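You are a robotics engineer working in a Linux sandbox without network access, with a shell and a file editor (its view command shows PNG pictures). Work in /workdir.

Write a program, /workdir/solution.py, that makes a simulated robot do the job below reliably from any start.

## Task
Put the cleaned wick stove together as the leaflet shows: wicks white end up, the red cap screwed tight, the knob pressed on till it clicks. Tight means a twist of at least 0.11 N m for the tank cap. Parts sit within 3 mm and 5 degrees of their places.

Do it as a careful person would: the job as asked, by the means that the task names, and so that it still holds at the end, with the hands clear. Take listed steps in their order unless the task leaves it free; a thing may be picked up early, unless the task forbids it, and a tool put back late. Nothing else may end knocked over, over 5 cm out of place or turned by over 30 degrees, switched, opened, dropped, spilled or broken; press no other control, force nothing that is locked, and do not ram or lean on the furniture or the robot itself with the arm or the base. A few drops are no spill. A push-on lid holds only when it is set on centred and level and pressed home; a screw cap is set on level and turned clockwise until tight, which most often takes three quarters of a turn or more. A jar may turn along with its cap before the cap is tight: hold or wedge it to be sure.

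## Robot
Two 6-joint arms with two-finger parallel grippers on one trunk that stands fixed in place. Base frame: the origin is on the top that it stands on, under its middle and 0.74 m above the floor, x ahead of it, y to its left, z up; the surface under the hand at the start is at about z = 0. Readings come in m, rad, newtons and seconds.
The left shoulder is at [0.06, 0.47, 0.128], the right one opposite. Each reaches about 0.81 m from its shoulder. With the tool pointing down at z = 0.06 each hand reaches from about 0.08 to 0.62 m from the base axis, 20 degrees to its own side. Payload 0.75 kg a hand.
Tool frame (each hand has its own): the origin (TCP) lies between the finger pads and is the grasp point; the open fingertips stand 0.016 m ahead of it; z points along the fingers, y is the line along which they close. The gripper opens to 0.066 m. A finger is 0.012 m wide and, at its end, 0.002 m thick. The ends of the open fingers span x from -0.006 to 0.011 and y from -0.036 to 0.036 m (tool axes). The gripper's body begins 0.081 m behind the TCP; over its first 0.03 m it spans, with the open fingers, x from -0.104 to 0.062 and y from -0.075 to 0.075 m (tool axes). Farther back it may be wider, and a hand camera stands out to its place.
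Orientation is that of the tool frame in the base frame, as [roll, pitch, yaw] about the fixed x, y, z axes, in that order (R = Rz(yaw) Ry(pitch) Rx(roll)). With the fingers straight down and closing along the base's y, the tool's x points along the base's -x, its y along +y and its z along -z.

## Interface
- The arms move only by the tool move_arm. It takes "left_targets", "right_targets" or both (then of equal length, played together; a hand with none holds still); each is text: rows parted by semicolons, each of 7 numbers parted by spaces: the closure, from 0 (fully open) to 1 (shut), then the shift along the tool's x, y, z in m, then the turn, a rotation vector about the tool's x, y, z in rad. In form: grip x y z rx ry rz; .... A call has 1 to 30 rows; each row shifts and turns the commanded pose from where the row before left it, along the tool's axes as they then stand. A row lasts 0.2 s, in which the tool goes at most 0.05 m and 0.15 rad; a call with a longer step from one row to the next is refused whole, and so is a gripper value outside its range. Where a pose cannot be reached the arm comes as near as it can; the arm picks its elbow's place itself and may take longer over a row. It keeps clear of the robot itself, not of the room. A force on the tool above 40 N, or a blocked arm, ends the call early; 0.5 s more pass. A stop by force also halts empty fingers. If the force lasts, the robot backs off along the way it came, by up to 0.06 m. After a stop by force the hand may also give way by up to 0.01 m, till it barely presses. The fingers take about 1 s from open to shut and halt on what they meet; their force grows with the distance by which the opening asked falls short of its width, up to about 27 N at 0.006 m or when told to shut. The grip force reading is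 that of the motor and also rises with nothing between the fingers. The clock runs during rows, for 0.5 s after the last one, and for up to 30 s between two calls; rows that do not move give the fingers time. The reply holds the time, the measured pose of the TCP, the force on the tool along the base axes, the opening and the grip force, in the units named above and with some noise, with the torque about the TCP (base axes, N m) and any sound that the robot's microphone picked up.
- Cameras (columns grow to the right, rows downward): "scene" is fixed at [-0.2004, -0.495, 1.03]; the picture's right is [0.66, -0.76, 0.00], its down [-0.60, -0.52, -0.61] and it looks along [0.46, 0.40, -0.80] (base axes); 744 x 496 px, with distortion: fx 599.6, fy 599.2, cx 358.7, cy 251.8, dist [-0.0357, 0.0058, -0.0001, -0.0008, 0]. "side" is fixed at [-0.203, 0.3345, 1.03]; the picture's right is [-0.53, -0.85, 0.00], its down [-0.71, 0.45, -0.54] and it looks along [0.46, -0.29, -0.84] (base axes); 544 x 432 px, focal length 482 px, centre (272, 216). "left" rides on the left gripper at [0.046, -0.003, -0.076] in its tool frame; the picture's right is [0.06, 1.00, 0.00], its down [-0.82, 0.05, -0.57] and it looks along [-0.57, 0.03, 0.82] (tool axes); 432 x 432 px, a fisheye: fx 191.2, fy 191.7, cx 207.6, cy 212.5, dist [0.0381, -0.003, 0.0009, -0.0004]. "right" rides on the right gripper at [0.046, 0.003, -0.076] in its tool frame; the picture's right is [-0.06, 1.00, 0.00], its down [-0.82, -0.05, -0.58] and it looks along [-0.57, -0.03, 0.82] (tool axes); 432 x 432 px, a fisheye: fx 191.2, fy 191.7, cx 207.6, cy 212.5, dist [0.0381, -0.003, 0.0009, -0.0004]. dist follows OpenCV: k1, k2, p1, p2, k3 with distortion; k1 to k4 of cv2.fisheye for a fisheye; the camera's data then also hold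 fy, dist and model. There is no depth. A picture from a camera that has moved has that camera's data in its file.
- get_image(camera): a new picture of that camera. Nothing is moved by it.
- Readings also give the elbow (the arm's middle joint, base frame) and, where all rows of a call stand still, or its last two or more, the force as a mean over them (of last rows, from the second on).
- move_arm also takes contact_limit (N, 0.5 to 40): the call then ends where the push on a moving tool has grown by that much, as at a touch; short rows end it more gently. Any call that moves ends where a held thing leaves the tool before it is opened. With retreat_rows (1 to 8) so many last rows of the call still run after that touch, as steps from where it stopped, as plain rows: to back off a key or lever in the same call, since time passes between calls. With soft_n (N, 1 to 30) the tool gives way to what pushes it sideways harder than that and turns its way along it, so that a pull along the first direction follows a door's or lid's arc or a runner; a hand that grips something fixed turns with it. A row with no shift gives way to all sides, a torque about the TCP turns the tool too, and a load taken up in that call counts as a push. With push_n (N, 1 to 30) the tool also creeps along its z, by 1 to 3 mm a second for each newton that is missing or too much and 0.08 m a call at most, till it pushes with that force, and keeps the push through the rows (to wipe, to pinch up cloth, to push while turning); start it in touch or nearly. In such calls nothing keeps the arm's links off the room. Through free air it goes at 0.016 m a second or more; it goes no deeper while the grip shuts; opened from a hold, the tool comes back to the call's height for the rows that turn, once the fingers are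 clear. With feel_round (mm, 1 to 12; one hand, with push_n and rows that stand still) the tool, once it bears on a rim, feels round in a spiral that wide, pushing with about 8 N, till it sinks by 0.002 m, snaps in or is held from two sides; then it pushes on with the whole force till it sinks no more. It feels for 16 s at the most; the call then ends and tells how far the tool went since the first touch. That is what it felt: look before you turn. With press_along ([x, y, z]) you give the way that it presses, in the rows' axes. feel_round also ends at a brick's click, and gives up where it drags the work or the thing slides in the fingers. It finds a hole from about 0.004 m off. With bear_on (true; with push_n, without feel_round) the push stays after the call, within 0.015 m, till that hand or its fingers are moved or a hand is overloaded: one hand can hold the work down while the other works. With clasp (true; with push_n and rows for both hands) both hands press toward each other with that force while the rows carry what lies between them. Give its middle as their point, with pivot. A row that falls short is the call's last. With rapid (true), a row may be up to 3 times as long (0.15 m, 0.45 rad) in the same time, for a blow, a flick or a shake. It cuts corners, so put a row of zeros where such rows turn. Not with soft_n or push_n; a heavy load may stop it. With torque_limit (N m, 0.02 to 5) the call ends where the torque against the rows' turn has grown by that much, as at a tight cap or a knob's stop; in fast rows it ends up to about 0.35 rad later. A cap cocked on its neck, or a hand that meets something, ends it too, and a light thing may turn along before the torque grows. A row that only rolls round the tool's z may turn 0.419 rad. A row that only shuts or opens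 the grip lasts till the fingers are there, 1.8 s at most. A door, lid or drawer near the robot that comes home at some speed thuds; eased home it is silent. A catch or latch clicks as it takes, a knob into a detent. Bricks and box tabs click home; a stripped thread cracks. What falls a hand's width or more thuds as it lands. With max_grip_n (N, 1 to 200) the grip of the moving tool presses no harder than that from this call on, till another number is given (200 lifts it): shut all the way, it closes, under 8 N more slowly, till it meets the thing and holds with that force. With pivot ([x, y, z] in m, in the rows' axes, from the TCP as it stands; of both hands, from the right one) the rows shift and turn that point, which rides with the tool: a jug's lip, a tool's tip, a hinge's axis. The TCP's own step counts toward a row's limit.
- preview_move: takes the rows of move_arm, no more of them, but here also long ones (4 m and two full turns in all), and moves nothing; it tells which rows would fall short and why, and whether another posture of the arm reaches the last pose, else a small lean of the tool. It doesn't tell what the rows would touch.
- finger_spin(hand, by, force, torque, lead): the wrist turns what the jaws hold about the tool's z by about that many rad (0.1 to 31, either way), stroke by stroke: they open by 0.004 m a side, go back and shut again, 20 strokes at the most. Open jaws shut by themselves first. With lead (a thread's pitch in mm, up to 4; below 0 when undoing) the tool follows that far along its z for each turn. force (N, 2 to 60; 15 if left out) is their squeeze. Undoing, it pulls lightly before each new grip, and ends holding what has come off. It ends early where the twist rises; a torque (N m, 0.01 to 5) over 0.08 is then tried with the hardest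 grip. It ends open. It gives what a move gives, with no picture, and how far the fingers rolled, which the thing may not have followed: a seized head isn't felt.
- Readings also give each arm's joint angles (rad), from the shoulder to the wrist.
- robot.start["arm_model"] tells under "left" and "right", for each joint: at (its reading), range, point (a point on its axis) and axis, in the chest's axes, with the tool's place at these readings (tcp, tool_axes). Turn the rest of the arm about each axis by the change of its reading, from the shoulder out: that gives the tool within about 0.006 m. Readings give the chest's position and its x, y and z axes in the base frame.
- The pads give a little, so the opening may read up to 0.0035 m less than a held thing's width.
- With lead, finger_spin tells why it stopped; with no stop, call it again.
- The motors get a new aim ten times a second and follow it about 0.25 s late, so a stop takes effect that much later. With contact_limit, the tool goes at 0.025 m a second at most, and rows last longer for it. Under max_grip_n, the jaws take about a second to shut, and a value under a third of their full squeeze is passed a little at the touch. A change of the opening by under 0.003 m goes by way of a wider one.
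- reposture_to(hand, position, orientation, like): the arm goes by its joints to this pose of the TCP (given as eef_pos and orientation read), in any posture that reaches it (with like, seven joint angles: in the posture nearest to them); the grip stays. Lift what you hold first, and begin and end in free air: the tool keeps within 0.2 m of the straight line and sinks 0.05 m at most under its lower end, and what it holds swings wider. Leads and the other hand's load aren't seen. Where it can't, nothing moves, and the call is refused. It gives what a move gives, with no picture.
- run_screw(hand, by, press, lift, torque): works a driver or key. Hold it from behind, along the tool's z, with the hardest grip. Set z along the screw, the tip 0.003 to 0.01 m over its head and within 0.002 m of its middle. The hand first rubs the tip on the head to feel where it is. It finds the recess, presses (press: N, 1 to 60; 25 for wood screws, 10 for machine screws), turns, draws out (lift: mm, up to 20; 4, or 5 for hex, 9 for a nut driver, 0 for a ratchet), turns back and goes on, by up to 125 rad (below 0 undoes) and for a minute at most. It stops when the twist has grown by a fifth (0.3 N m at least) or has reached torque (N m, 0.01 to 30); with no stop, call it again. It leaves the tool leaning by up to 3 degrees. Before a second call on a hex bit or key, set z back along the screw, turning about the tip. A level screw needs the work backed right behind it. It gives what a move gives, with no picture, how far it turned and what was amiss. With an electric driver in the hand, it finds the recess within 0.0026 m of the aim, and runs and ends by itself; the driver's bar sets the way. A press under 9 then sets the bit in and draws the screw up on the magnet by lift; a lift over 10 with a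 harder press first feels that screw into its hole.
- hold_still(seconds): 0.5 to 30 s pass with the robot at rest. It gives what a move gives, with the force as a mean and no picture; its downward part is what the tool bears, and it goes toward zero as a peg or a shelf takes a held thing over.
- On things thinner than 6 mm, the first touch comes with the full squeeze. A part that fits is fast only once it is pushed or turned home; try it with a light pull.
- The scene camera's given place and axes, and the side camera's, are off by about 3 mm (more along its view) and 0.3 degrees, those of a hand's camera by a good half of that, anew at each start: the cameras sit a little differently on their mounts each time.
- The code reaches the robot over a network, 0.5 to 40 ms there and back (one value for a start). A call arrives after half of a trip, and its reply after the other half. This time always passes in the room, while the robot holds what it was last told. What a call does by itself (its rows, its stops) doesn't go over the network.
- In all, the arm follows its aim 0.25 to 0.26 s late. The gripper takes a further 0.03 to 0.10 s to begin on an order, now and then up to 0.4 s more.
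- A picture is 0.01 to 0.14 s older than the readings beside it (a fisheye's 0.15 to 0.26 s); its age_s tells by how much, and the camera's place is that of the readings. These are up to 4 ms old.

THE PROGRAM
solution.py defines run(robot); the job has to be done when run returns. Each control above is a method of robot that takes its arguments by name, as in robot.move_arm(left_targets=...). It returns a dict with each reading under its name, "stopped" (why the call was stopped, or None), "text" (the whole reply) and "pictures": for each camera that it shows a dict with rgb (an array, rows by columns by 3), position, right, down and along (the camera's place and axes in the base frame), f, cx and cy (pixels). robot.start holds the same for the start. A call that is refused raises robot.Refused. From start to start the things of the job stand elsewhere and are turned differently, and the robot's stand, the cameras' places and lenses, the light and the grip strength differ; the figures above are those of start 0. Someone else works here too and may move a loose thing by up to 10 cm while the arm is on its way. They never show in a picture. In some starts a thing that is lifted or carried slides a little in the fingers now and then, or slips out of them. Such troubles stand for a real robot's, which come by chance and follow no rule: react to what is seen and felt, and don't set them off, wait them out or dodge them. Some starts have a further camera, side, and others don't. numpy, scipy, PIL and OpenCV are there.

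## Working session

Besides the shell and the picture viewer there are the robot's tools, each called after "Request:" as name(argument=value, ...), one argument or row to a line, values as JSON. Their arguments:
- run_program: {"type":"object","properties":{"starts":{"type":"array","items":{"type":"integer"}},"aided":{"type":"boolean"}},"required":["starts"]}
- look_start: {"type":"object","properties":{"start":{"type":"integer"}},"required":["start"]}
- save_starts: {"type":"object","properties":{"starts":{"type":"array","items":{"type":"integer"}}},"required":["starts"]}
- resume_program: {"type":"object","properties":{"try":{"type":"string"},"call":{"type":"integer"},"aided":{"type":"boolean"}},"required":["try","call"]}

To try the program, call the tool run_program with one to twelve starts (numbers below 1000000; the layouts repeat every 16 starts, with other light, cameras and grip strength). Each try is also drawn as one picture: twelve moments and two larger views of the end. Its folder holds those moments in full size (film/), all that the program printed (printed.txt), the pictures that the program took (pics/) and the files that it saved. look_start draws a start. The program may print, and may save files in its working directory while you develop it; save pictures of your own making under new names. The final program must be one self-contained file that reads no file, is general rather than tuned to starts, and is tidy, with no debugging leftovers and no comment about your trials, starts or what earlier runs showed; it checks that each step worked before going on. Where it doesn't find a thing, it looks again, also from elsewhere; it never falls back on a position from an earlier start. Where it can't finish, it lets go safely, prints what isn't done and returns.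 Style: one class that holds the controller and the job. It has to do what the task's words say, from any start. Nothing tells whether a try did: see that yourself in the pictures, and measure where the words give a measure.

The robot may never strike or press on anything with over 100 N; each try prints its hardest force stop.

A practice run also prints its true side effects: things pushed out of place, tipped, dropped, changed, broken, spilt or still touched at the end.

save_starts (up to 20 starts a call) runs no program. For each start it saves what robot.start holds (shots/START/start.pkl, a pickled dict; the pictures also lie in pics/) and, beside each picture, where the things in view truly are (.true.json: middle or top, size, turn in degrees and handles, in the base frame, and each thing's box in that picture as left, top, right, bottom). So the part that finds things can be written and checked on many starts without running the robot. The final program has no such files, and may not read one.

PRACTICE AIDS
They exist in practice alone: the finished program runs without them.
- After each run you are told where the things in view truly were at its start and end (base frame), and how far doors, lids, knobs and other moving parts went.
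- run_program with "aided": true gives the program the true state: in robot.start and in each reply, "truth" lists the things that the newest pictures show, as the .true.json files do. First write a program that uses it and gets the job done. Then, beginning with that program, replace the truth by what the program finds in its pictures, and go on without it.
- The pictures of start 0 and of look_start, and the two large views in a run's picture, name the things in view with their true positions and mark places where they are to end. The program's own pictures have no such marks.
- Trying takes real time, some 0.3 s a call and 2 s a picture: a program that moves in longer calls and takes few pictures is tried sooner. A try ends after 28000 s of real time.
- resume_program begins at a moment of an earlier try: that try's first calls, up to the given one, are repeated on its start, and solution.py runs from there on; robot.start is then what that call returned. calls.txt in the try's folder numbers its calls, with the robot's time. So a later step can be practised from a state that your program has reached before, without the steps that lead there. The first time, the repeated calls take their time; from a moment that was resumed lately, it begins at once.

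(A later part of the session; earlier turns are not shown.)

View /workdir/v/scenes0.png

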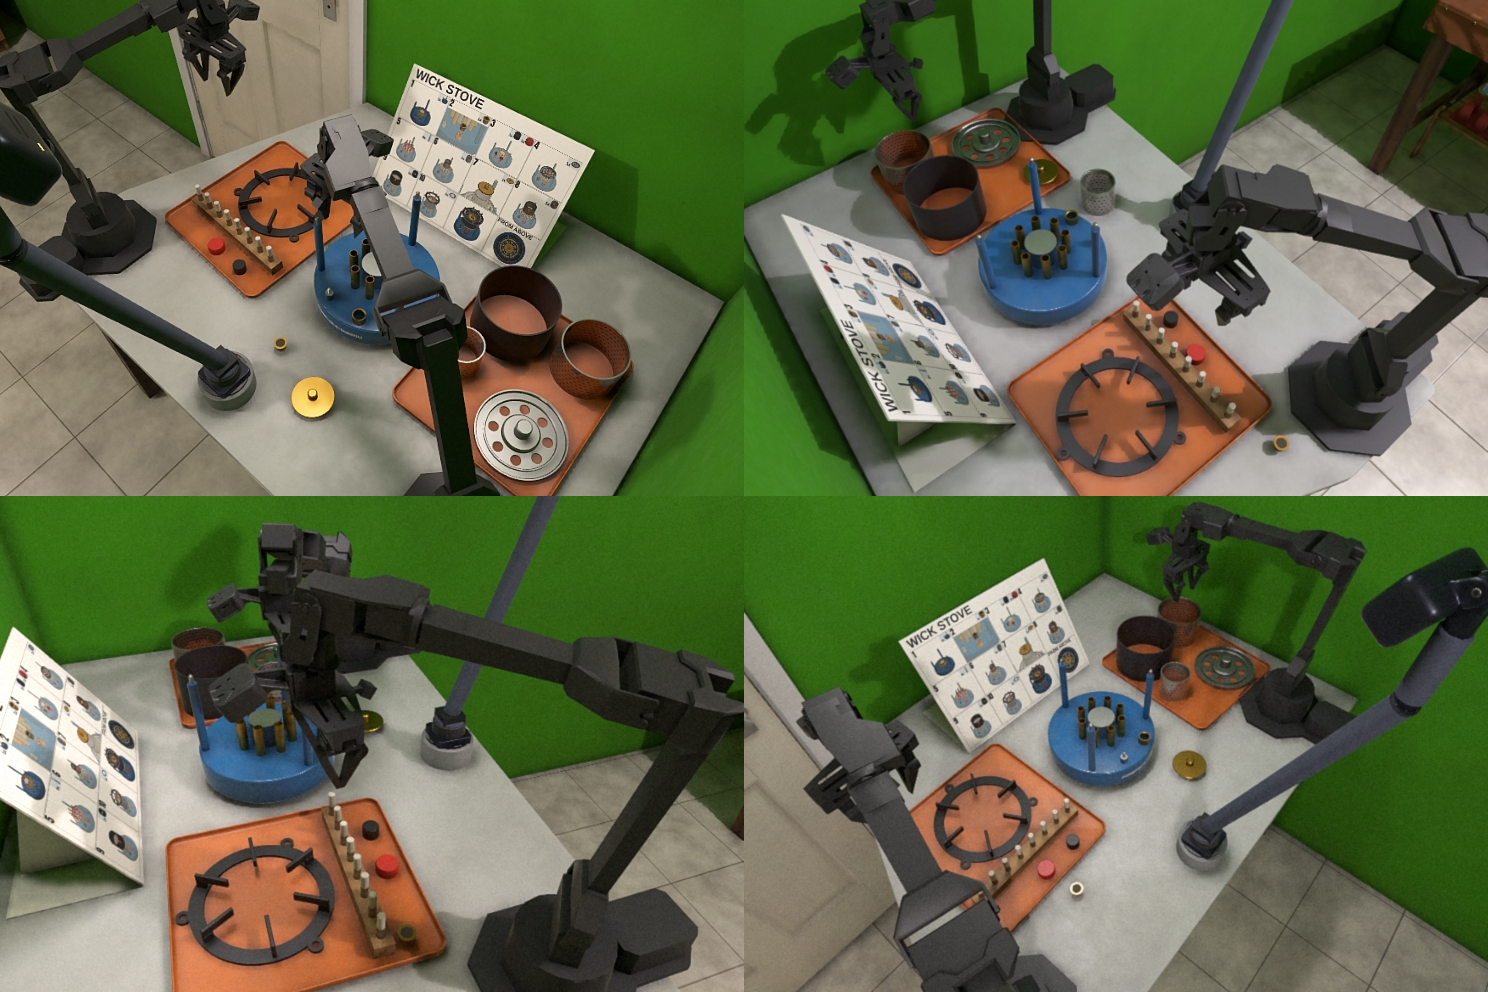

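View /workdir/v/scenes1.png

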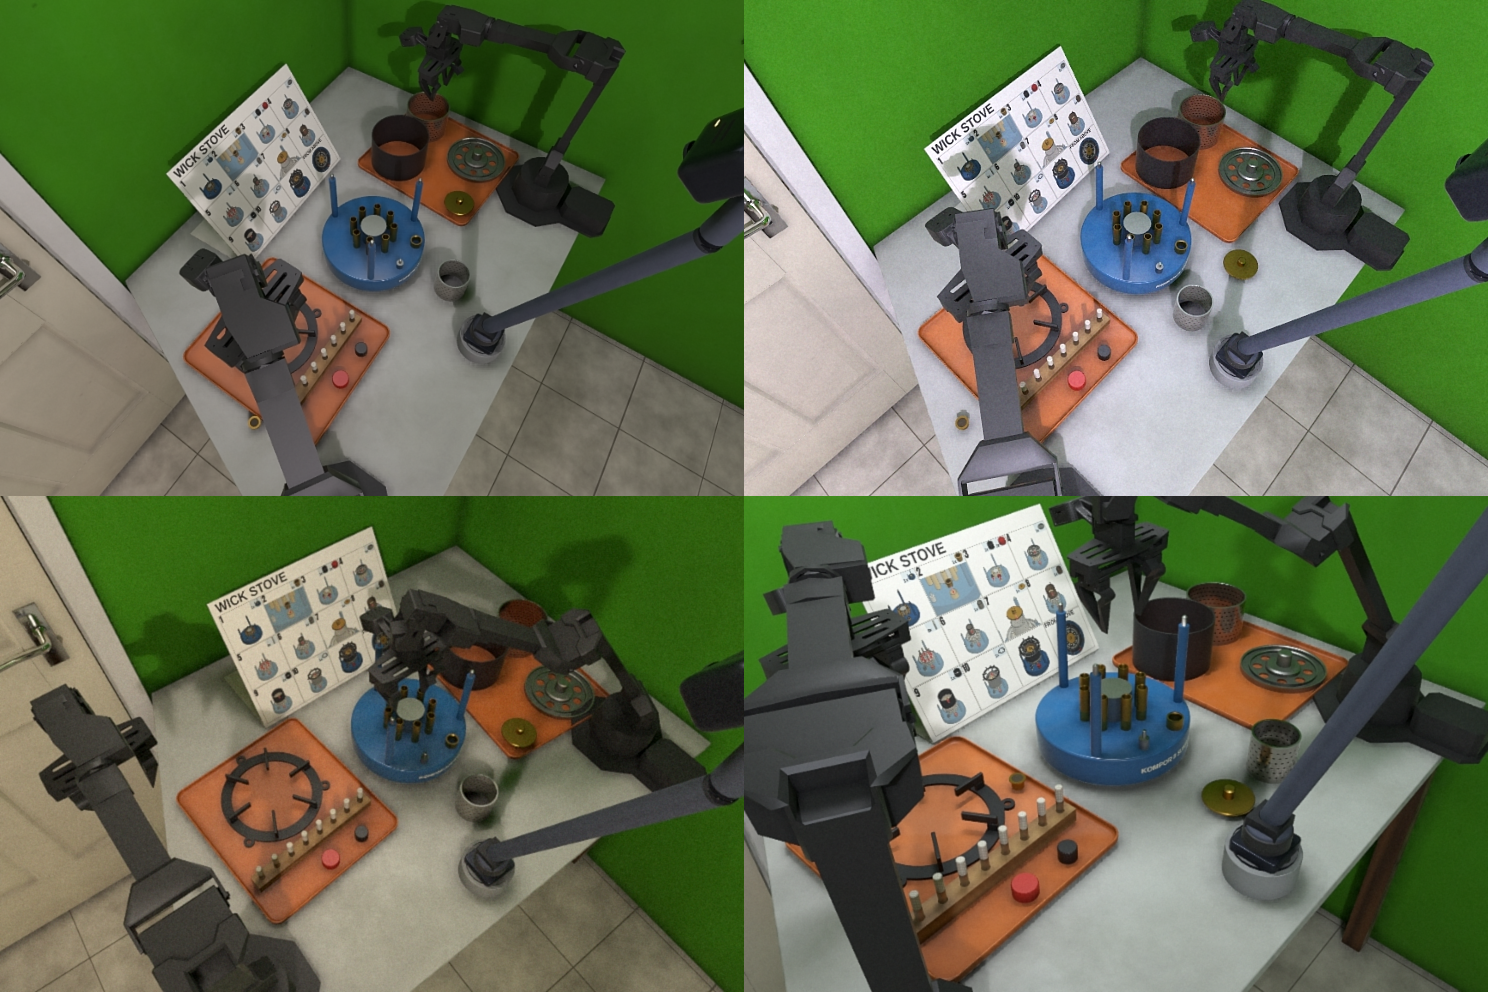

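View /workdir/v/scenes2.png

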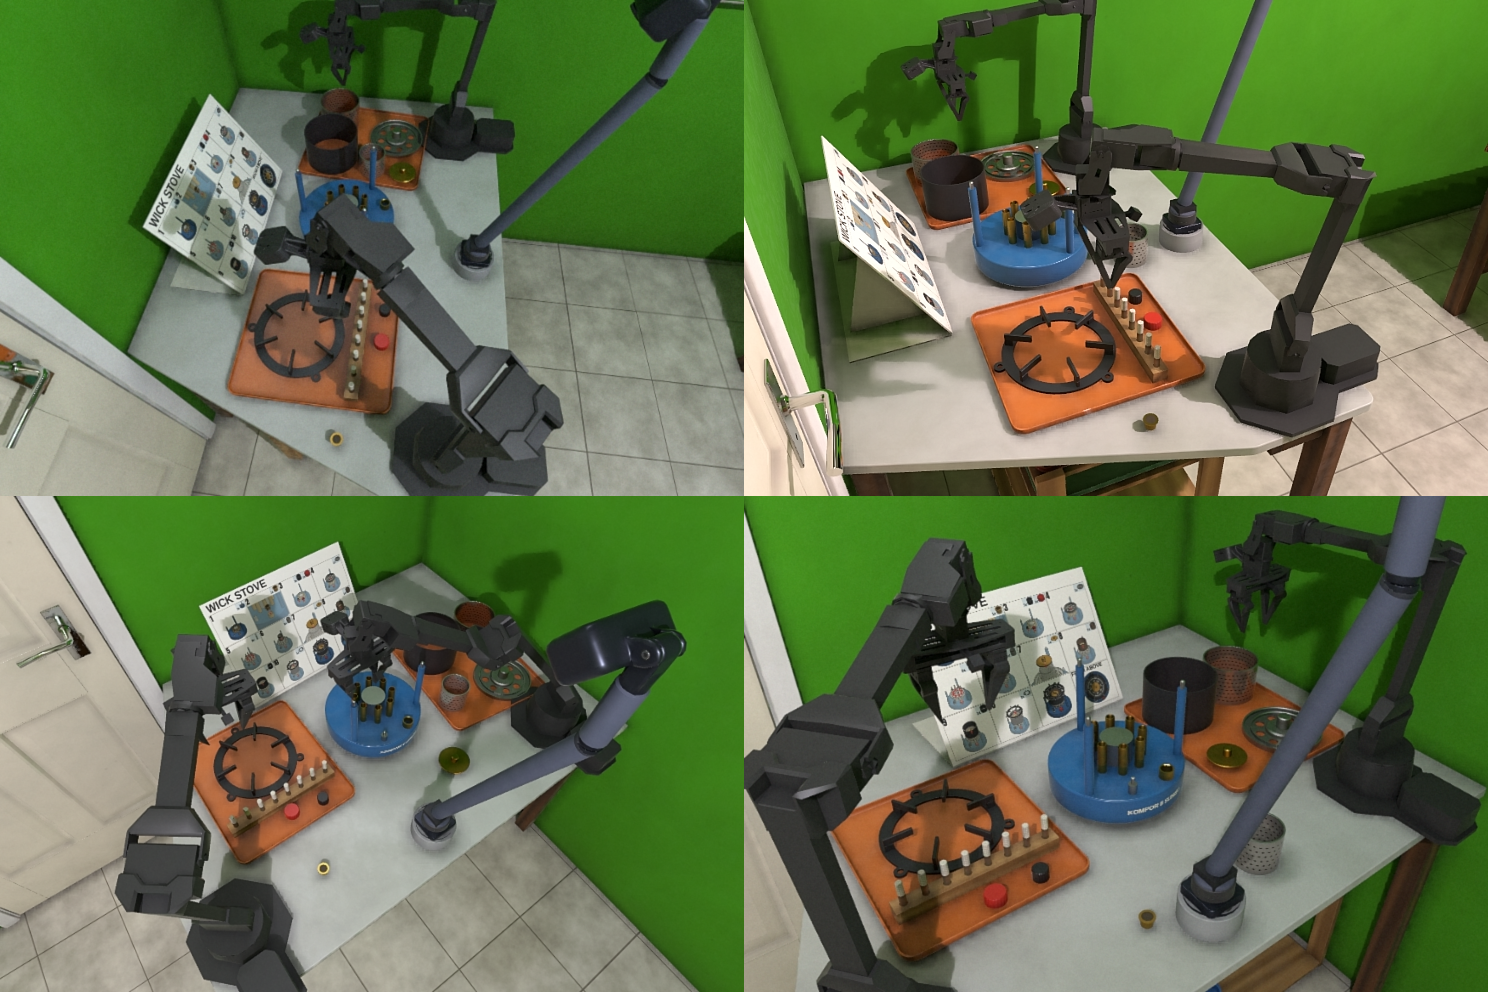

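View /workdir/v/scenes3.png

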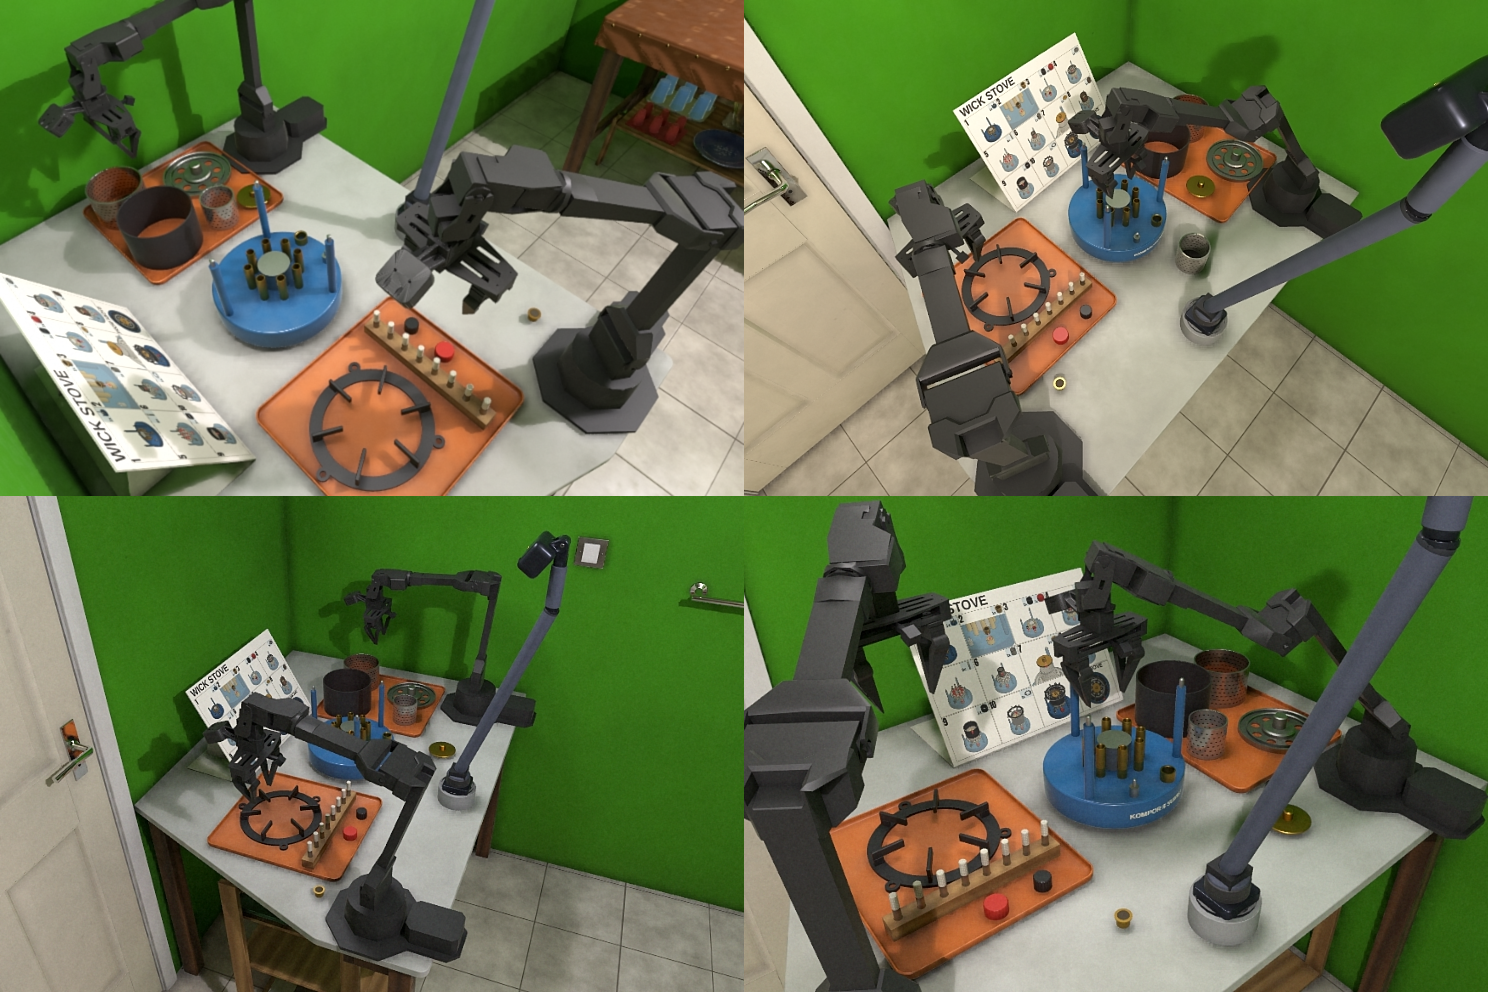

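Request:
look_start(
  start=7,
)

```text
time: 0.0
left_eef_pos: [0.3604, 0.3267, 0.246]
left_orientation: [3.135, -0.012, 3.14]
left_wrist_force: [-0.2, 0.0, -0.3]
left_wrist_torque: [0.03, -0.03, 0.0]
left_gripper_width: 0.066
left_gripper_force: 0.1
left_joint angles: [0.445, -0.079, 0.0, 1.602, -0.002, 1.632, 0.443]
left_elbow: [0.0919, 0.4549, 0.4322]
right_eef_pos: [0.2862, -0.0368, 0.2683]
right_orientation: [-3.126, -0.009, -3.137]
right_wrist_force: [0.4, 1.1, 0.3]
right_wrist_torque: [0.01, -0.03, 0.03]
right_gripper_width: 0.066
right_gripper_force: 0.1
right_joint angles: [1.089, 0.611, 0.0, 0.517, 0.002, 2.032, 1.084]
right_elbow: [0.162, -0.274, 0.3401]
chest position: [-0.0001, 0.0001, 0.1281]
chest axes: [[1.0, 0.0, 0.0], [0.0, 1.0, 0.0], [0.0, 0.0, 1.0]]
pictures: runs/002_start7/pics/000_scene.png, runs/002_start7/pics/000_right.png, runs/002_start7/pics/000_left.png, runs/002_start7/pics/000_side.png
```

View /workdir/runs/002_start7/pics/000_scene.png

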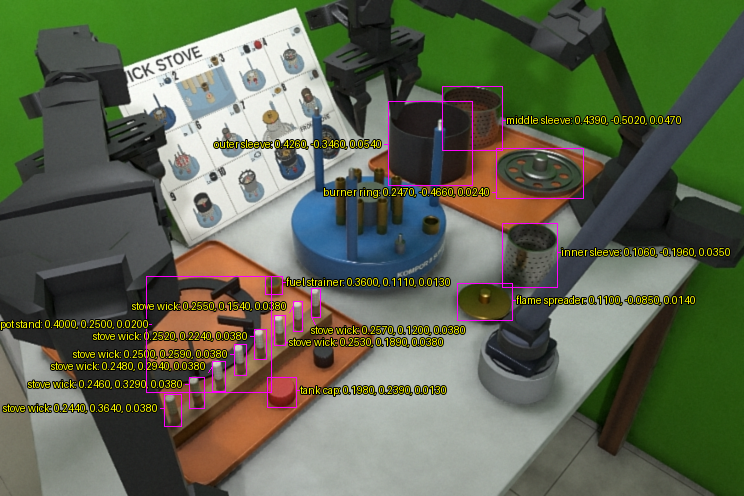

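```bash
cd /workdir; mkdir -p dev; cat > dev/cam.py <<'E'
import numpy as np, cv2, pickle, json
class Cam:
    def __init__(s,p):
        s.p=np.array(p['position'],float)
        R=np.array([p['right'],p['down'],p['along']],float).T
        u,_,v=np.linalg.svd(R); s.R=u@v
        s.f=np.array([p['f'],p.get('fy',p['f'])]); s.c=np.array([p['cx'],p['cy']])
        s.d=np.array(p.get('dist',[0]*5),float); s.fish=p.get('model')=='fisheye'
        s.rgb=p.get('rgb')
    def proj(s,P):
        q=(np.asarray(P,float)-s.p)@s.R
        if s.fish:
            r=np.hypot(q[...,0],q[...,1]); t=np.arctan2(r,q[...,2]); k=s.d; t2=t*t
            td=t*(1+t2*(k[0]+t2*(k[1]+t2*(k[2]+t2*k[3]))))
            return q[...,:2]*(td/np.maximum(r,1e-12))[...,None]*s.f+s.c
        x=q[...,0]/q[...,2]; y=q[...,1]/q[...,2]; r2=x*x+y*y; k1,k2,p1,p2,k3=s.d
        g=1+r2*(k1+r2*(k2+r2*k3))
        return np.stack([x*g+2*p1*x*y+p2*(r2+2*x*x), y*g+p1*(r2+2*y*y)+2*p2*x*y],-1)*s.f+s.c
    def ray(s,uv):
        uv=np.asarray(uv,float); m=(uv-s.c)/s.f
        if s.fish:
            td=np.linalg.norm(m,axis=-1); t=td.copy(); k=s.d
            for _ in range(12):
                t2=t*t; t=td/(1+t2*(k[0]+t2*(k[1]+t2*(k[2]+t2*k[3]))))
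            d=np.concatenate([m*(np.sin(t)/np.maximum(td,1e-12))[...,None],np.cos(t)[...,None]],-1)
        else:
            K=np.array([[s.f[0],0,s.c[0]],[0,s.f[1],s.c[1]],[0,0,1]])
            n=cv2.undistortPoints(uv.reshape(-1,1,2),K,s.d).reshape(uv.shape)
            d=np.concatenate([n,np.ones(uv.shape[:-1]+(1,))],-1); d/=np.linalg.norm(d,axis=-1,keepdims=True)
        return d@s.R.T
    def onz(s,uv,z):
        d=s.ray(uv); return s.p+d*((z-s.p[2])/d[...,2])[...,None]
def tri(obs):
    A=np.zeros((3,3)); b=np.zeros(3)
    for c,uv in obs:
        d=c.ray(uv); M=np.eye(3)-np.outer(d,d); A+=M; b+=M@c.p
    P=np.linalg.solve(A,b)
    return P,[np.round(c.proj(P)-uv,1).tolist() for c,uv in obs]
def start(i): return pickle.load(open(f'/workdir/shots/{i}/start.pkl','rb'))
def crop(rgb,box,k,grid=10):
    x0,y0,x1,y1=box
    im=cv2.resize(np.ascontiguousarray(rgb[y0:y1,x0:x1,::-1]),None,fx=k,fy=k,interpolation=cv2.INTER_CUBIC)
    if grid:
        for x in range((x0+grid-1)//grid*grid,x1,grid):
            X=int((x-x0+.5)*k); cv2.line(im,(X,0),(X,6),(0,255,255),1); cv2.putText(im,str(x),(X-12,18),0,.35,(0,255,255))
        for y in range((y0+grid-1)//grid*grid,y1,grid):
            Y=int((y-y0+.5)*k); cv2.line(im,(0,Y),(6,Y),(0,255,255),1); cv2.putText(im,str(y),(8,Y+4),0,.35,(0,255,255))
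    return im
E
python3 - <<'E'
import sys; sys.path.insert(0,'dev')
from cam import *
s=start(0); a=Cam(s['pictures']['scene']); b=Cam(s['pictures']['side'])
print(tri([(a,(415,64)),(b,(136,68))]))
print(tri([(a,(595,149)),(b,(288,12))]))
print(b.onz((184,186),0))
ims=[]
for i in range(16):
    c=Cam(start(i)['pictures']['scene'])
    X,Y=np.meshgrid(np.arange(0.7,-0.1,-0.0025),np.arange(0.6,-0.7,-0.0025),indexing='ij')
    uv=c.proj(np.stack([X,Y,0*X+0.004],-1)).astype(np.float32)
    ims.append(cv2.remap(c.rgb[...,::-1],uv[...,0],uv[...,1],cv2.INTER_LINEAR))
cv2.imwrite('v/top.png',np.vstack([np.hstack(ims[k*4:k*4+4]) for k in range(4)]))
cv2.imwrite('v/a.png',crop(start(7)['pictures']['scene']['rgb'],(100,0,620,330),3))
E
```

```text
(array([0.70986552, 0.13017338, 0.26831008]), [[2.1, -4.8], [2.1, 4.5]])
(array([ 0.71257459, -0.28694129,  0.26793952]), [[0.9, -1.6], [0.4, 1.3]])
[0.55929368 0.13257848 0.        ]
```

View /workdir/v/a.png

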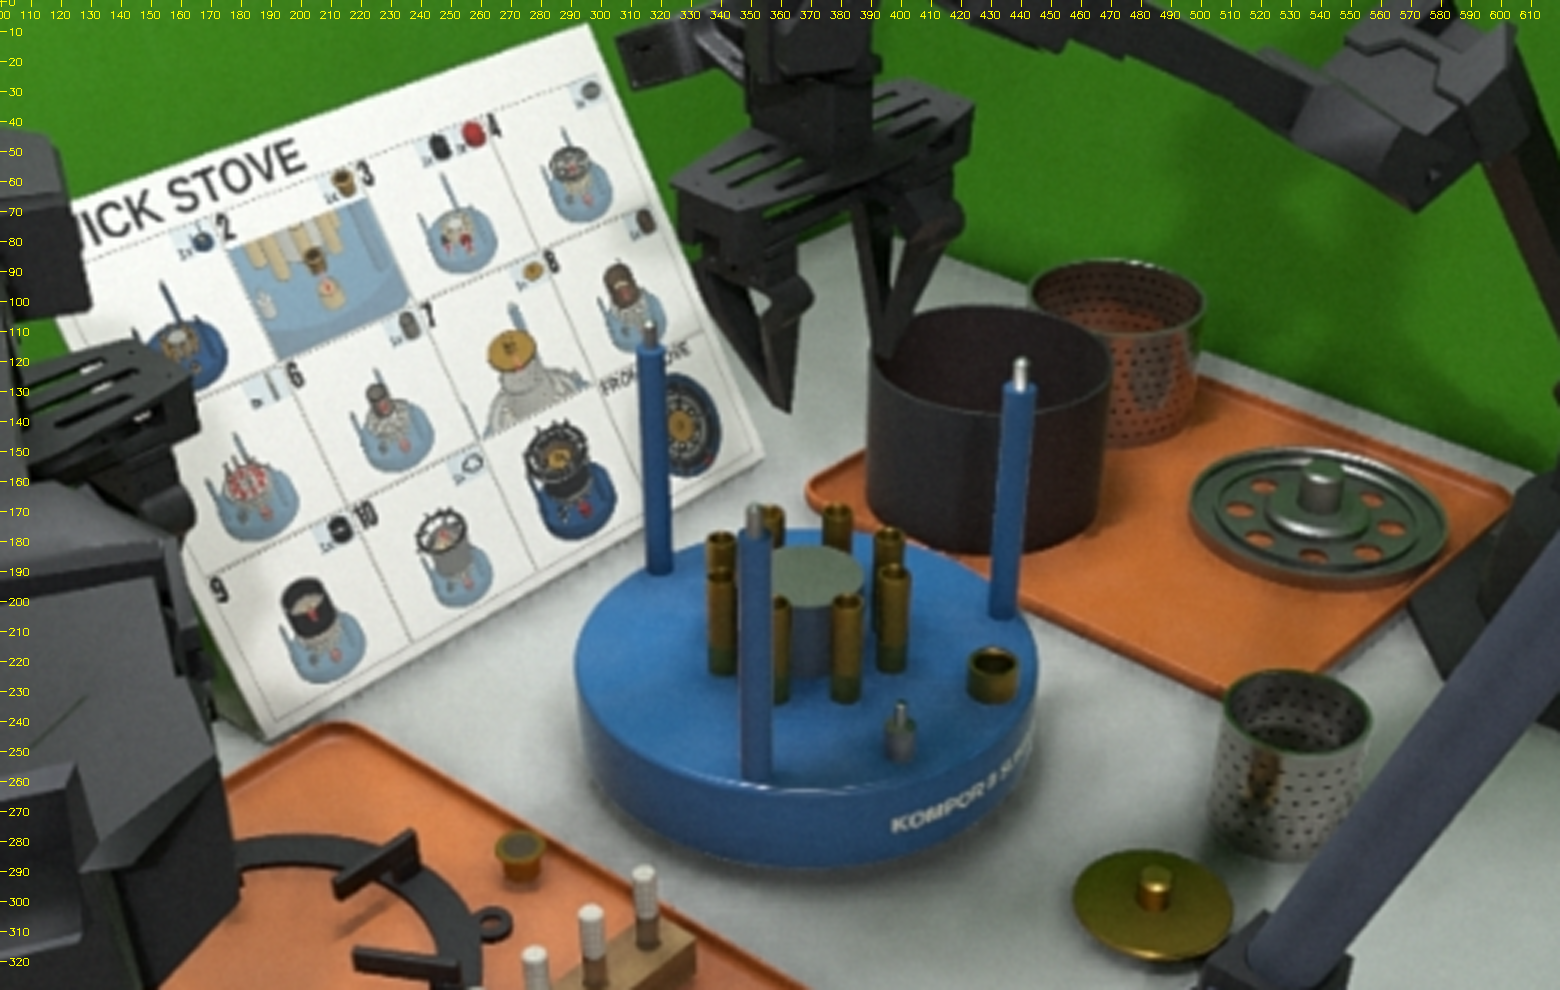

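```bash
cd /workdir; cat > dev/exp_base.py <<'E'
import numpy as np, pickle, cv2
from scipy.spatial.transform import Rotation as Rot
DOWN=np.diag([-1.,1,-1])
def Rz(a): return Rot.from_rotvec([0,0,a]).as_matrix()
def Ry(a): return Rot.from_rotvec([0,a,0]).as_matrix()
def Rx(a): return Rot.from_rotvec([a,0,0]).as_matrix()
class X:
    def __init__(s,robot):
        s.r=robot; s.last=robot.start; s.log=[]; s.cmd={h:s.meas(h) for h in('left','right')}; s.g={'left':0,'right':0}
    def meas(s,h):
        return np.array(s.last[h+'_eef_pos']),Rot.from_euler('xyz',s.last[h+'_orientation']).as_matrix()
    def rec(s,tag,r,**k):
        s.log.append(dict(tag=tag,r=r,cmd={h:(p.copy(),R.copy()) for h,(p,R) in s.cmd.items()},**k))
    def go(s,h,p=None,R=None,g=None,step=.04,still=0,tag='go',**kw):
        p0,R0=s.cmd[h]; p=p0 if p is None else np.array(p,float); R=R0 if R is None else R
        if g is not None: s.g[h]=g
        w=Rot.from_matrix(R0.T@R).as_rotvec()
        n=int(max(1,np.ceil(np.linalg.norm(p-p0)/step),np.ceil(np.linalg.norm(w)/.14)))
        rows=[]
        for i in range(n):
            Ri=R0@Rot.from_rotvec(w*i/n).as_matrix()
            rows.append([s.g[h],*(Ri.T@(p-p0)/n),*(w/n)])
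        rows+=[[s.g[h],0,0,0,0,0,0]]*still
        for k in range(0,len(rows),30):
            s.last=s.r.move_arm(**{h+'_targets':';'.join(' '.join(f'{v:.6f}' for v in r) for r in rows[k:k+30])},**kw)
            if s.last['stopped']: break
        s.cmd[h]=(p,R); s.rec(tag,s.last,hand=h); s.show(h,tag); return s.last
    def show(s,h,tag=''):
        p,R=s.cmd[h]; m,M=s.meas(h)
        print(f"{tag} t={s.last['time']} {h} cmd",np.round(p,4),'err',np.round((m-p)*1e3,1),'rot',np.round(np.degrees(Rot.from_matrix(M@R.T).as_rotvec()),1),'F',s.last[h+'_wrist_force'],'T',s.last[h+'_wrist_torque'],'w',s.last[h+'_gripper_width'],s.last[h+'_gripper_force'],s.last['stopped'],list(s.last.get('pictures',{})))
    def pic(s,c,tag='pic'):
        r=s.r.get_image(camera=c); s.rec(tag,r,cam=c,last={k:v for k,v in s.last.items() if k!='pictures'}); return r
    def save(s):
        pickle.dump(s.log,open('log.pkl','wb'))
E
cat dev/exp_base.py > solution.py; cat >> solution.py <<'E'
def run(robot):
    x=X(robot)
    try:
        print(robot.start.keys())
        for i in range(3): x.go('right',still=1)
        print(x.last['text'])
        r=x.pic('right'); print(r['text'], r.keys())
        x.go('right',[.45,-.18,.28],Ry(-.35)@DOWN); x.pic('right','leaf')
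        x.go('right',[.54,-.18,.22],Ry(-.35)@DOWN); x.pic('right','leaf')
        x.go('right',[.52,-.19,.14],Ry(-.35)@DOWN); x.pic('right','leaf')
        x.go('right',[.52,-.19,.28],Ry(-.35)@DOWN)
        x.go('right',[.35,-.40,.22],DOWN); x.pic('right','sleeves')
        x.go('right',[.271,-.459,.12],DOWN); x.pic('right','ring')
        x.go('right',[.271,-.459,.28],DOWN)
        x.go('left',[.45,.05,.30],Ry(-.35)@DOWN); x.pic('left','leaf')
        x.go('left',[.54,.04,.24],Ry(-.35)@DOWN); x.pic('left','leaf')
        x.go('left',[.52,.08,.15],Ry(-.35)@DOWN); x.pic('left','leaf')
        x.go('left',[.52,.08,.28],Ry(-.35)@DOWN)
        x.go('left',[.40,.246,.14],DOWN); x.pic('left','stand')
        x.go('left',[.25,.24,.12],DOWN); x.pic('left','wicks')
        x.go('left',[.19,.22,.10],DOWN); x.pic('left','cap')
        x.pic('scene'); x.pic('side')
        x.go('left',[.19,.22,.26],DOWN)
        x.go('left',[.30,-.03,.26],DOWN); x.pic('left','tank'); x.pic('scene'); x.pic('side')
        x.go('left',[.20,-.05,.20],DOWN); x.pic('left','tank')
        x.go('left',[.20,-.05,.14],DOWN); x.pic('left','tank')
    finally: x.save()
E
```

```text
(no output)
```

Request:
run_program(
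  starts=[0],
  aided=true,
)

```text
start 0: the program ran to its end; ended at 29 s after 40 calls; force stops 0; side effects: none; picture: runs/003_start0/film.png
truly, at the start (base frame, m): fuel strainer middle [0.12, -0.015, 0.009], turned 96.0 degrees; burner ring middle [0.271, -0.459, 0.024], turned -90.0 degrees; stove wick middle [0.258, 0.378, 0.038], turned -94.0 degrees; stove wick middle [0.255, 0.344, 0.038], turned -94.0 degrees; stove wick middle [0.253, 0.309, 0.038], turned -94.0 degrees; stove wick middle [0.251, 0.274, 0.038], turned -94.0 degrees; stove wick middle [0.248, 0.239, 0.038], turned -94.0 degrees; stove wick middle [0.246, 0.204, 0.038], turned -94.0 degrees; stove wick middle [0.244, 0.169, 0.038], turned -94.0 degrees; stove wick middle [0.242, 0.134, 0.038], turned -94.0 degrees; inner sleeve middle [0.319, -0.295, 0.039], turned -90.0 degrees; middle sleeve middle [0.458, -0.481, 0.047], turned -90.0 degrees; outer sleeve middle [0.447, -0.325, 0.054], turned -90.0 degrees; flame spreader middle [0.083, -0.135, 0.014], turned -34.0 degrees; pot stand middle [0.399, 0.246, 0.02], turned -94.0 degrees; tank cap middle [0.197, 0.26, 0.013], turned -94.0 degrees
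truly, at the end (base frame, m): fuel strainer middle [0.12, -0.015, 0.009], turned 96.0 degrees; burner ring middle [0.271, -0.459, 0.024], turned -90.0 degrees; stove wick middle [0.258, 0.378, 0.038], turned -94.0 degrees; stove wick middle [0.248, 0.239, 0.038], turned -94.0 degrees; stove wick middle [0.242, 0.134, 0.038], turned -94.0 degrees; inner sleeve middle [0.319, -0.295, 0.039], turned -90.0 degrees; middle sleeve middle [0.458, -0.481, 0.047], turned -90.0 degrees; outer sleeve middle [0.447, -0.325, 0.054], turned -90.0 degrees; flame spreader middle [0.083, -0.135, 0.014], turned -34.0 degrees; pot stand middle [0.399, 0.246, 0.02], turned -94.0 degrees; tank cap middle [0.197, 0.26, 0.013], turned -94.0 degrees; wick knob middle [0.192, 0.18, 0.015], turned -94.0 degrees; burner tray middle [0.355, -0.395, 0.007], turned -90.0 degrees; stove tank middle [0.335, -0.075, 0.108], turned -90.0 degrees; wick tray middle [0.341, 0.25, 0.014], turned -94.0 degrees
5.2, 2.8] T [-0.01, 0.11, -0.03] w 0.066 0.0 None []
go t=5.8 right cmd [ 0.54 -0.18  0.22] err [-1.  -4.  -1.9] rot [ 0.1  0.7 -0.6] F [-5.5, -5.0, -2.8] T [-0.07, 0.07, -0.01] w 0.066 0.0 None []
go t=7.0 right cmd [ 0.52 -0.19  0.14] err [  1.2   0.  -12.1] rot [-0.2  1.4 -0.1] F [6.1, 3.8, 0.0] T [-0.02, 0.09, -0.04] w 0.066 0.0 None []
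go t=8.3 right cmd [ 0.52 -0.19  0.28] err [-1.9 -2.7  0. ] rot [ 0.4  0.2 -0.2] F [-6.7, -5.0, -3.4] T [0.03, -0.07, -0.03] w 0.066 0.0 None []
go t=10.3 right cmd [ 0.35 -0.4   0.22] err [ 4.3  0.6 -2.1] rot [ 0.9  0.2 -0. ] F [3.4, 0.2, 1.8] T [-0.01, -0.15, 0.01] w 0.066 0.2 None []
go t=11.7 right cmd [ 0.271 -0.459  0.12 ] err [2.  3.2 0.4] rot [1.1 0.4 0.1] F [1.9, -0.9, 1.0] T [-0.03, 0.1, 0.05] w 0.066 0.2 None []
go t=13.2 right cmd [ 0.271 -0.459  0.28 ] err [-2.8 -2.5 -5.2] rot [1.2 0.2 0.2] F [-2.5, 0.2, -2.7] T [0.04, -0.12, -0.03] w 0.066 0.0 None []
go t=15.5 left cmd [0.45 0.05 0.3 ] err [-17.2  52.8  -1.7] rot [ 0.4  3.4 -0.2] F [-3.0, 3.1, -0.9] T [-0.1, -0.06, -0.04] w 0.066 0.0 None []
go t=16.3 left cmd [0.54 0.04 0.24] err [-99.3  63.5  50.1] rot [0.7 3.7 0.2] F [-1.5, 2.7, 0.2] T [0.06, 0.09, 0.05] w 0.066 0.1 None []
go t=17.6 left cmd [0.52 0.08 0.15] err [-101.5   60.5   44.8] rot [ 1.4  4.2 -0.2] F [4.6, -4.8, 0.7] T [0.02, 0.05, -0.01] w 0.066 0.0 None []
go t=19.0 left cmd [0.52 0.08 0.28] err [-95.7  62.8  52.3] rot [ 0.3  3.4 -0.2] F [-3.9, 3.5, -4.6] T [-0.07, -0.04, -0.07] w 0.066 0.0 None []
go t=21.1 left cmd [0.4   0.246 0.14 ] err [-101.9   63.    59.5] rot [0.5 3.6 0.1] F [3.0, -2.1, 1.5] T [0.1, 0.09, 0.02] w 0.066 0.2 None []
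go t=22.4 left cmd [0.25 0.24 0.12] err [-98.1  61.8  70. ] rot [-0.1  2.7 -0. ] F [1.8, -2.6, 1.1] T [-0.11, -0.06, 0.03] w 0.066 0.0 None []
go t=23.4 left cmd [0.19 0.22 0.1 ] err [-102.2   65.2   74.1] rot [ 0.2  2.6 -0. ] F [-0.1, -1.8, 1.4] T [0.12, -0.02, -0.02] w 0.066 0.0 None []
go t=24.9 left cmd [0.19 0.22 0.26] err [-97.3  64.4  68.8] rot [0.2 2.6 0.1] F [-1.4, 1.3, -2.5] T [-0.07, -0.04, 0.01] w 0.066 0.1 None []
go t=26.8 left cmd [ 0.3  -0.03  0.26] err [-100.3   73.7   62.9] rot [0.5 2.8 0.2] F [-2.5, 5.2, -4.5] T [-0.06, -0.07, 0.02] w 0.066 0.1 None []
go t=28.1 left cmd [ 0.2  -0.05  0.2 ] err [-104.7   70.5   60.4] rot [ 1.6  3.  -0.2] F [0.8, -6.8, 2.8] T [0.11, 0.03, -0.07] w 0.066 0.0 None []
go t=29.1 left cmd [ 0.2  -0.05  0.14] err [-105.4   72.    60.7] rot [1.7 2.9 0.3] F [1.3, -6.6, 2.1] T [0.1, 0.04, -0.02] w 0.066 0.2 None []
```

```bash
cd /workdir; ls runs/003_start0 runs/003_start0/pics; head -45 runs/003_start0/printed.txt; head runs/003_start0/calls.txt; python3 - <<'E'
import pickle
L=pickle.load(open('runs/003_start0/log.pkl','rb'))
for e in L:
    if e['tag']=='go' and 15<e['r']['time']<17: print(e['r']['text'])
print(L[-1]['r']['truth'])
E
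```

```text
runs/003_start0:
calls.txt
film
film.png
log.pkl
pics
printed.txt
solution.py

runs/003_start0/pics:
000_left.json
000_left.png
000_right.json
000_right.png
000_scene.json
000_scene.png
000_side.json
000_side.png
004_right.json
004_right.png
006_right.json
006_right.png
009_right.json
009_right.png
011_right.json
011_right.png
014_right.json
014_right.png
017_right.json
017_right.png
020_left.json
020_left.png
022_left.json
022_left.png
025_left.json
025_left.png
028_left.json
028_left.png
030_left.json
030_left.png
033_left.json
033_left.png
034_scene.json
034_scene.png
035_side.json
035_side.png
038_left.json
038_left.png
039_scene.json
039_scene.png
040_side.json
040_side.png
042_left.json
042_left.png
044_left.json
044_left.png
dict_keys(['stopped', 'text', 'time', 'left_eef_pos', 'left_orientation', 'left_wrist_force', 'left_wrist_torque', 'left_gripper_width', 'left_gripper_force', 'left_joint angles', 'left_elbow', 'right_eef_pos', 'right_orientation', 'right_wrist_force', 'right_wrist_torque', 'right_gripper_width', 'right_gripper_force', 'right_joint angles', 'right_elbow', 'chest position', 'chest axes', 'truth', 'pictures', 'arm_model'])
go t=1.0 right cmd [ 0.2865 -0.0324  0.2437] err [ 0.  -0.6  0. ] rot [-0.2  0.1 -0.1] F [-3.2, -5.7, -3.6] T [0.11, -0.05, -0.01] w 0.066 0.2 None []
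go t=1.9 right cmd [ 0.2865 -0.0324  0.2437] err [ 0.  -0.5  0.1] rot [-0.2  0.1 -0.1] F [-1.6, -3.7, -2.0] T [0.02, -0.03, -0.02] w 0.066 0.1 None []
go t=2.8 right cmd [ 0.2865 -0.0324  0.2437] err [ 0.1 -0.5  0.1] rot [-0.1  0.1  0. ] F [-1.3, -3.3, -2.5] T [0.04, 0.0, -0.04] w 0.066 0.0 None []
time: 2.8
left_eef_pos: [0.3583, 0.3637, 0.3021]
left_orientation: [3.137, -0.012, 3.14]
left_wrist_force: [0.4, 0.3, 0.0]
left_mean force: [0.99, -0.36, 0.63]
left_wrist_torque: [0.07, 0.08, 0.02]
left_gripper_width: 0.066
left_gripper_force: 0.0
left_joint angles: [0.342, -0.106, 0.0, 1.443, 0.0, 1.817, 0.34]
left_elbow: [0.086, 0.4609, 0.4332]
right_eef_pos: [0.2866, -0.0329, 0.2438]
right_orientation: [-3.124, -0.01, -3.136]
right_wrist_force: [-1.3, -3.3, -2.5]
right_mean force: [-1.79, -3.1, -1.52]
right_wrist_torque: [0.04, 0.0, -0.04]
right_gripper_width: 0.066
right_gripper_force: 0.0
right_joint angles: [1.093, 0.569, 0.0, 0.679, 0.002, 1.915, 1.087]
right_elbow: [0.1581, -0.282, 0.349]
right joints allow a turn about the tool's z of: [1.92, -4.014]
chest position: [-0.0001, -0.0, 0.1281]
chest axes: [[1.0, 0.0, 0.0], [0.0, 1.0, 0.0], [0.0, 0.0, 1.0]]
taken dict_keys(['stopped', 'text', 'taken', 'truth', 'pictures'])
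go t=4.6 right cmd [ 0.45 -0.18  0.28] err [ 3.   1.5 -8.1] rot [-0.3  1.1 -0. ] F [5.7, 5.2, 2.8] T [-0.01, 0.11, -0.03] w 0.066 0.0 None []
go t=5.8 right cmd [ 0.54 -0.18  0.22] err [-1.  -4.  -1.9] rot [ 0.1  0.7 -0.6] F [-5.5, -5.0, -2.8] T [-0.07, 0.07, -0.01] w 0.066 0.0 None []
go t=7.0 right cmd [ 0.52 -0.19  0.14] err [  1.2   0.  -12.1] rot [-0.2  1.4 -0.1] F [6.1, 3.8, 0.0] T [-0.02, 0.09, -0.04] w 0.066 0.0 None []
go t=8.3 right cmd [ 0.52 -0.19  0.28] err [-1.9 -2.7  0. ] rot [ 0.4  0.2 -0.2] F [-6.7, -5.0, -3.4] T [0.03, -0.07, -0.03] w 0.066 0.0 None []
go t=10.3 right cmd [ 0.35 -0.4   0.22] err [ 4.3  0.6 -2.1] rot [ 0.9  0.2 -0. ] F [3.4, 0.2, 1.8] T [-0.01, -0.15, 0.01] w 0.066 0.2 None []
go t=11.7 right cmd [ 0.271 -0.459  0.12 ] err [2.  3.2 0.4] rot [1.1 0.4 0.1] F [1.9, -0.9, 1.0] T [-0.03, 0.1, 0.05] w 0.066 0.2 None []
go t=13.2 right cmd [ 0.271 -0.459  0.28 ] err [-2.8 -2.5 -5.2] rot [1.2 0.2 0.2] F [-2.5, 0.2, -2.7] T [0.04, -0.12, -0.03] w 0.066 0.0 None []
go t=15.5 left cmd [0.45 0.05 0.3 ] err [-17.2  52.8  -1.7] rot [ 0.4  3.4 -0.2] F [-3.0, 3.1, -0.9] T [-0.1, -0.06, -0.04] w 0.066 0.0 None []
go t=16.3 left cmd [0.54 0.04 0.24] err [-99.3  63.5  50.1] rot [0.7 3.7 0.2] F [-1.5, 2.7, 0.2] T [0.06, 0.09, 0.05] w 0.066 0.1 None []
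go t=17.6 left cmd [0.52 0.08 0.15] err [-101.5   60.5   44.8] rot [ 1.4  4.2 -0.2] F [4.6, -4.8, 0.7] T [0.02, 0.05, -0.01] w 0.066 0.0 None []
go t=19.0 left cmd [0.52 0.08 0.28] err [-95.7  62.8  52.3] rot [ 0.3  3.4 -0.2] F [-3.9, 3.5, -4.6] T [-0.07, -0.04, -0.07] w 0.066 0.0 None []
go t=21.1 left cmd [0.4   0.246 0.14 ] err [-101.9   63.    59.5] rot [0.5 3.6 0.1] F [3.0, -2.1, 1.5] T [0.1, 0.09, 0.02] w 0.066 0.2 None []
go t=22.4 left cmd [0.25 0.24 0.12] err [-98.1  61.8  70. ] rot [-0.1  2.7 -0. ] F [1.8, -2.6, 1.1] T [-0.11, -0.06, 0.03] w 0.066 0.0 None []
go t=23.4 left cmd [0.19 0.22 0.1 ] err [-102.2   65.2   74.1] rot [ 0.2  2.6 -0. ] F [-0.1, -1.8, 1.4] T [0.12, -0.02, -0.02] w 0.066 0.0 None []
go t=24.9 left cmd [0.19 0.22 0.26] err [-97.3  64.4  68.8] rot [0.2 2.6 0.1] F [-1.4, 1.3, -2.5] T [-0.07, -0.04, 0.01] w 0.066 0.1 None []
go t=26.8 left cmd [ 0.3  -0.03  0.26] err [-100.3   73.7   62.9] rot [0.5 2.8 0.2] F [-2.5, 5.2, -4.5] T [-0.06, -0.07, 0.02] w 0.066 0.1 None []
go t=28.1 left cmd [ 0.2  -0.05  0.2 ] err [-104.7   70.5   60.4] rot [ 1.6  3.  -0.2] F [0.8, -6.8, 2.8] T [0.11, 0.03, -0.07] w 0.066 0.0 None []
go t=29.1 left cmd [ 0.2  -0.05  0.14] err [-105.4   72.    60.7] rot [1.7 2.9 0.3] F [1.3, -6.6, 2.1] T [0.1, 0.04, -0.02] w 0.066 0.2 None []
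1 1.0 s move_arm
2 1.9 s move_arm
3 2.8 s move_arm
4 2.9 s get_image
5 4.6 s move_arm
6 4.7 s get_image
7 5.8 s move_arm
8 5.8 s get_image
9 7.0 s move_arm
10 7.0 s get_image
time: 15.5
left_eef_pos: [0.4328, 0.1028, 0.2983]
left_orientation: [3.135, 0.29, 3.136]
left_wrist_force: [-3.0, 3.1, -0.9]
left_wrist_torque: [-0.1, -0.06, -0.04]
left_gripper_width: 0.066
left_gripper_force: 0.0
left_joint angles: [0.862, 0.691, 0.0, 0.281, -0.241, 1.97, 0.742]
left_elbow: [0.2139, 0.2899, 0.3209]
left hand out of reach, approached as far as the arm can: row 8 (row 8: the arm is stretched; short by 0.021 m and 0.017 rad)
right_eef_pos: [0.2682, -0.4615, 0.2761]
right_orientation: [3.121, -0.003, -3.14]
right_wrist_force: [-1.3, 0.8, -3.6]
right_wrist_torque: [-0.02, -0.14, 0.01]
right_gripper_width: 0.066
right_gripper_force: 0.1
right_joint angles: [0.019, -0.482, 0.0, 1.869, 0.021, 1.756, 0.021]
right_elbow: [-0.0262, -0.4721, 0.4219]
left joints allow a turn about the tool's z of: [3.665, -2.269]
chest position: [-0.0001, -0.0, 0.1281]
chest axes: [[1.0, 0.0, 0.0], [0.0, 1.0, 0.0], [0.0, 0.0, 1.0]]
time: 16.3
left_eef_pos: [0.4407, 0.1035, 0.2901]
left_orientation: [3.128, 0.286, 3.14]
left_wrist_force: [-1.5, 2.7, 0.2]
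left_wrist_torque: [0.06, 0.09, 0.05]
left_gripper_width: 0.066
left_gripper_force: 0.1
left_joint angles: [0.85, 0.721, 0.0, 0.257, -0.241, 1.972, 0.733]
left_elbow: [0.2199, 0.2879, 0.3138]
left hand out of reach, approached as far as the arm can: row 1 (row 1: the arm is stretched; short by 0.025 m and 0.0 rad)
right_eef_pos: [0.2683, -0.4615, 0.2762]
right_orientation: [3.121, -0.003, -3.14]
right_wrist_force: [-2.4, 0.2, -3.9]
right_wrist_torque: [0.0, -0.13, -0.01]
right_gripper_width: 0.066
right_gripper_force: 0.0
right_joint angles: [0.019, -0.482, 0.0, 1.869, 0.021, 1.758, 0.021]
right_elbow: [-0.0262, -0.4721, 0.4219]
left joints allow a turn about the tool's z of: [3.665, -2.269]
chest position: [-0.0001, -0.0, 0.1281]
chest axes: [[1.0, 0.0, 0.0], [0.0, 1.0, 0.0], [0.0, 0.0, 1.0]]
[{'name': 'fuel strainer', 'centre': [0.12, -0.015, 0.009], 'size': [0.026, 0.026, 0.018], 'yaw': 96.0, 'tilt': 0, 'foot_top_z': [0.0, 0.018]}, {'name': 'burner ring', 'centre': [0.271, -0.459, 0.024], 'size': [0.164, 0.164, 0.04], 'yaw': -90.0, 'tilt': 0, 'foot_top_z': [0.004, 0.044]}, {'name': 'stove wick', 'centre': [0.258, 0.378, 0.038], 'size': [0.011, 0.011, 0.068], 'yaw': -94.0, 'tilt': 0, 'foot_top_z': [0.004, 0.072]}, {'name': 'stove wick', 'centre': [0.255, 0.344, 0.038], 'size': [0.011, 0.011, 0.068], 'yaw': -94.0, 'tilt': 0, 'foot_top_z': [0.004, 0.072]}, {'name': 'stove wick', 'centre': [0.253, 0.309, 0.038], 'size': [0.011, 0.011, 0.068], 'yaw': -94.0, 'tilt': 0, 'foot_top_z': [0.004, 0.072]}, {'name': 'stove wick', 'centre': [0.251, 0.274, 0.038], 'size': [0.011, 0.011, 0.068], 'yaw': -94.0, 'tilt': 0, 'foot_top_z': [0.004, 0.072]}, {'name': 'stove wick', 'centre': [0.248, 0.239, 0.038], 'size': [0.011, 0.011, 0.068], 'yaw': -94.0, 'tilt': 0, 'foot_top_z': [0.004, 0.072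]}, {'name': 'stove wick', 'centre': [0.246, 0.204, 0.038], 'size': [0.011, 0.011, 0.068], 'yaw': -94.0, 'tilt': 0, 'foot_top_z': [0.004, 0.072]}, {'name': 'stove wick', 'centre': [0.244, 0.169, 0.038], 'size': [0.011, 0.011, 0.068], 'yaw': -94.0, 'tilt': 0, 'foot_top_z': [0.004, 0.072]}, {'name': 'stove wick', 'centre': [0.242, 0.134, 0.038], 'size': [0.011, 0.011, 0.068], 'yaw': -94.0, 'tilt': 0, 'foot_top_z': [0.004, 0.072]}, {'name': 'inner sleeve', 'centre': [0.319, -0.295, 0.039], 'size': [0.075, 0.075, 0.07], 'yaw': -90.0, 'tilt': 0, 'foot_top_z': [0.004, 0.074]}, {'name': 'middle sleeve', 'centre': [0.458, -0.481, 0.047], 'size': [0.123, 0.123, 0.085], 'yaw': -90.0, 'tilt': 0, 'foot_top_z': [0.004, 0.089]}, {'name': 'outer sleeve', 'centre': [0.447, -0.325, 0.054], 'size': [0.155, 0.155, 0.1], 'yaw': -90.0, 'tilt': 0, 'foot_top_z': [0.004, 0.104]}, {'name': 'flame spreader', 'centre': [0.083, -0.135, 0.014], 'size': [0.08, 0.08, 0.027], 'yaw': -34.0, 'tilt': 0, 'foot_top_z': [0.0, 0.027]}, {'name': 'pot stand', 'centre': [0.399, 0.246, 0.02], 'size': [0.218, 0.228, 0.032], 'yaw': -94.0, 'tilt': 0, 'foot_top_z': [0.004, 0.036]}, {'name': 'tank cap', 'centre': [0.197, 0.26, 0.013], 'size': [0.036, 0.036, 0.018], 'yaw': -94.0, 'tilt': 0, 'foot_top_z': [0.004, 0.022]}]
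```

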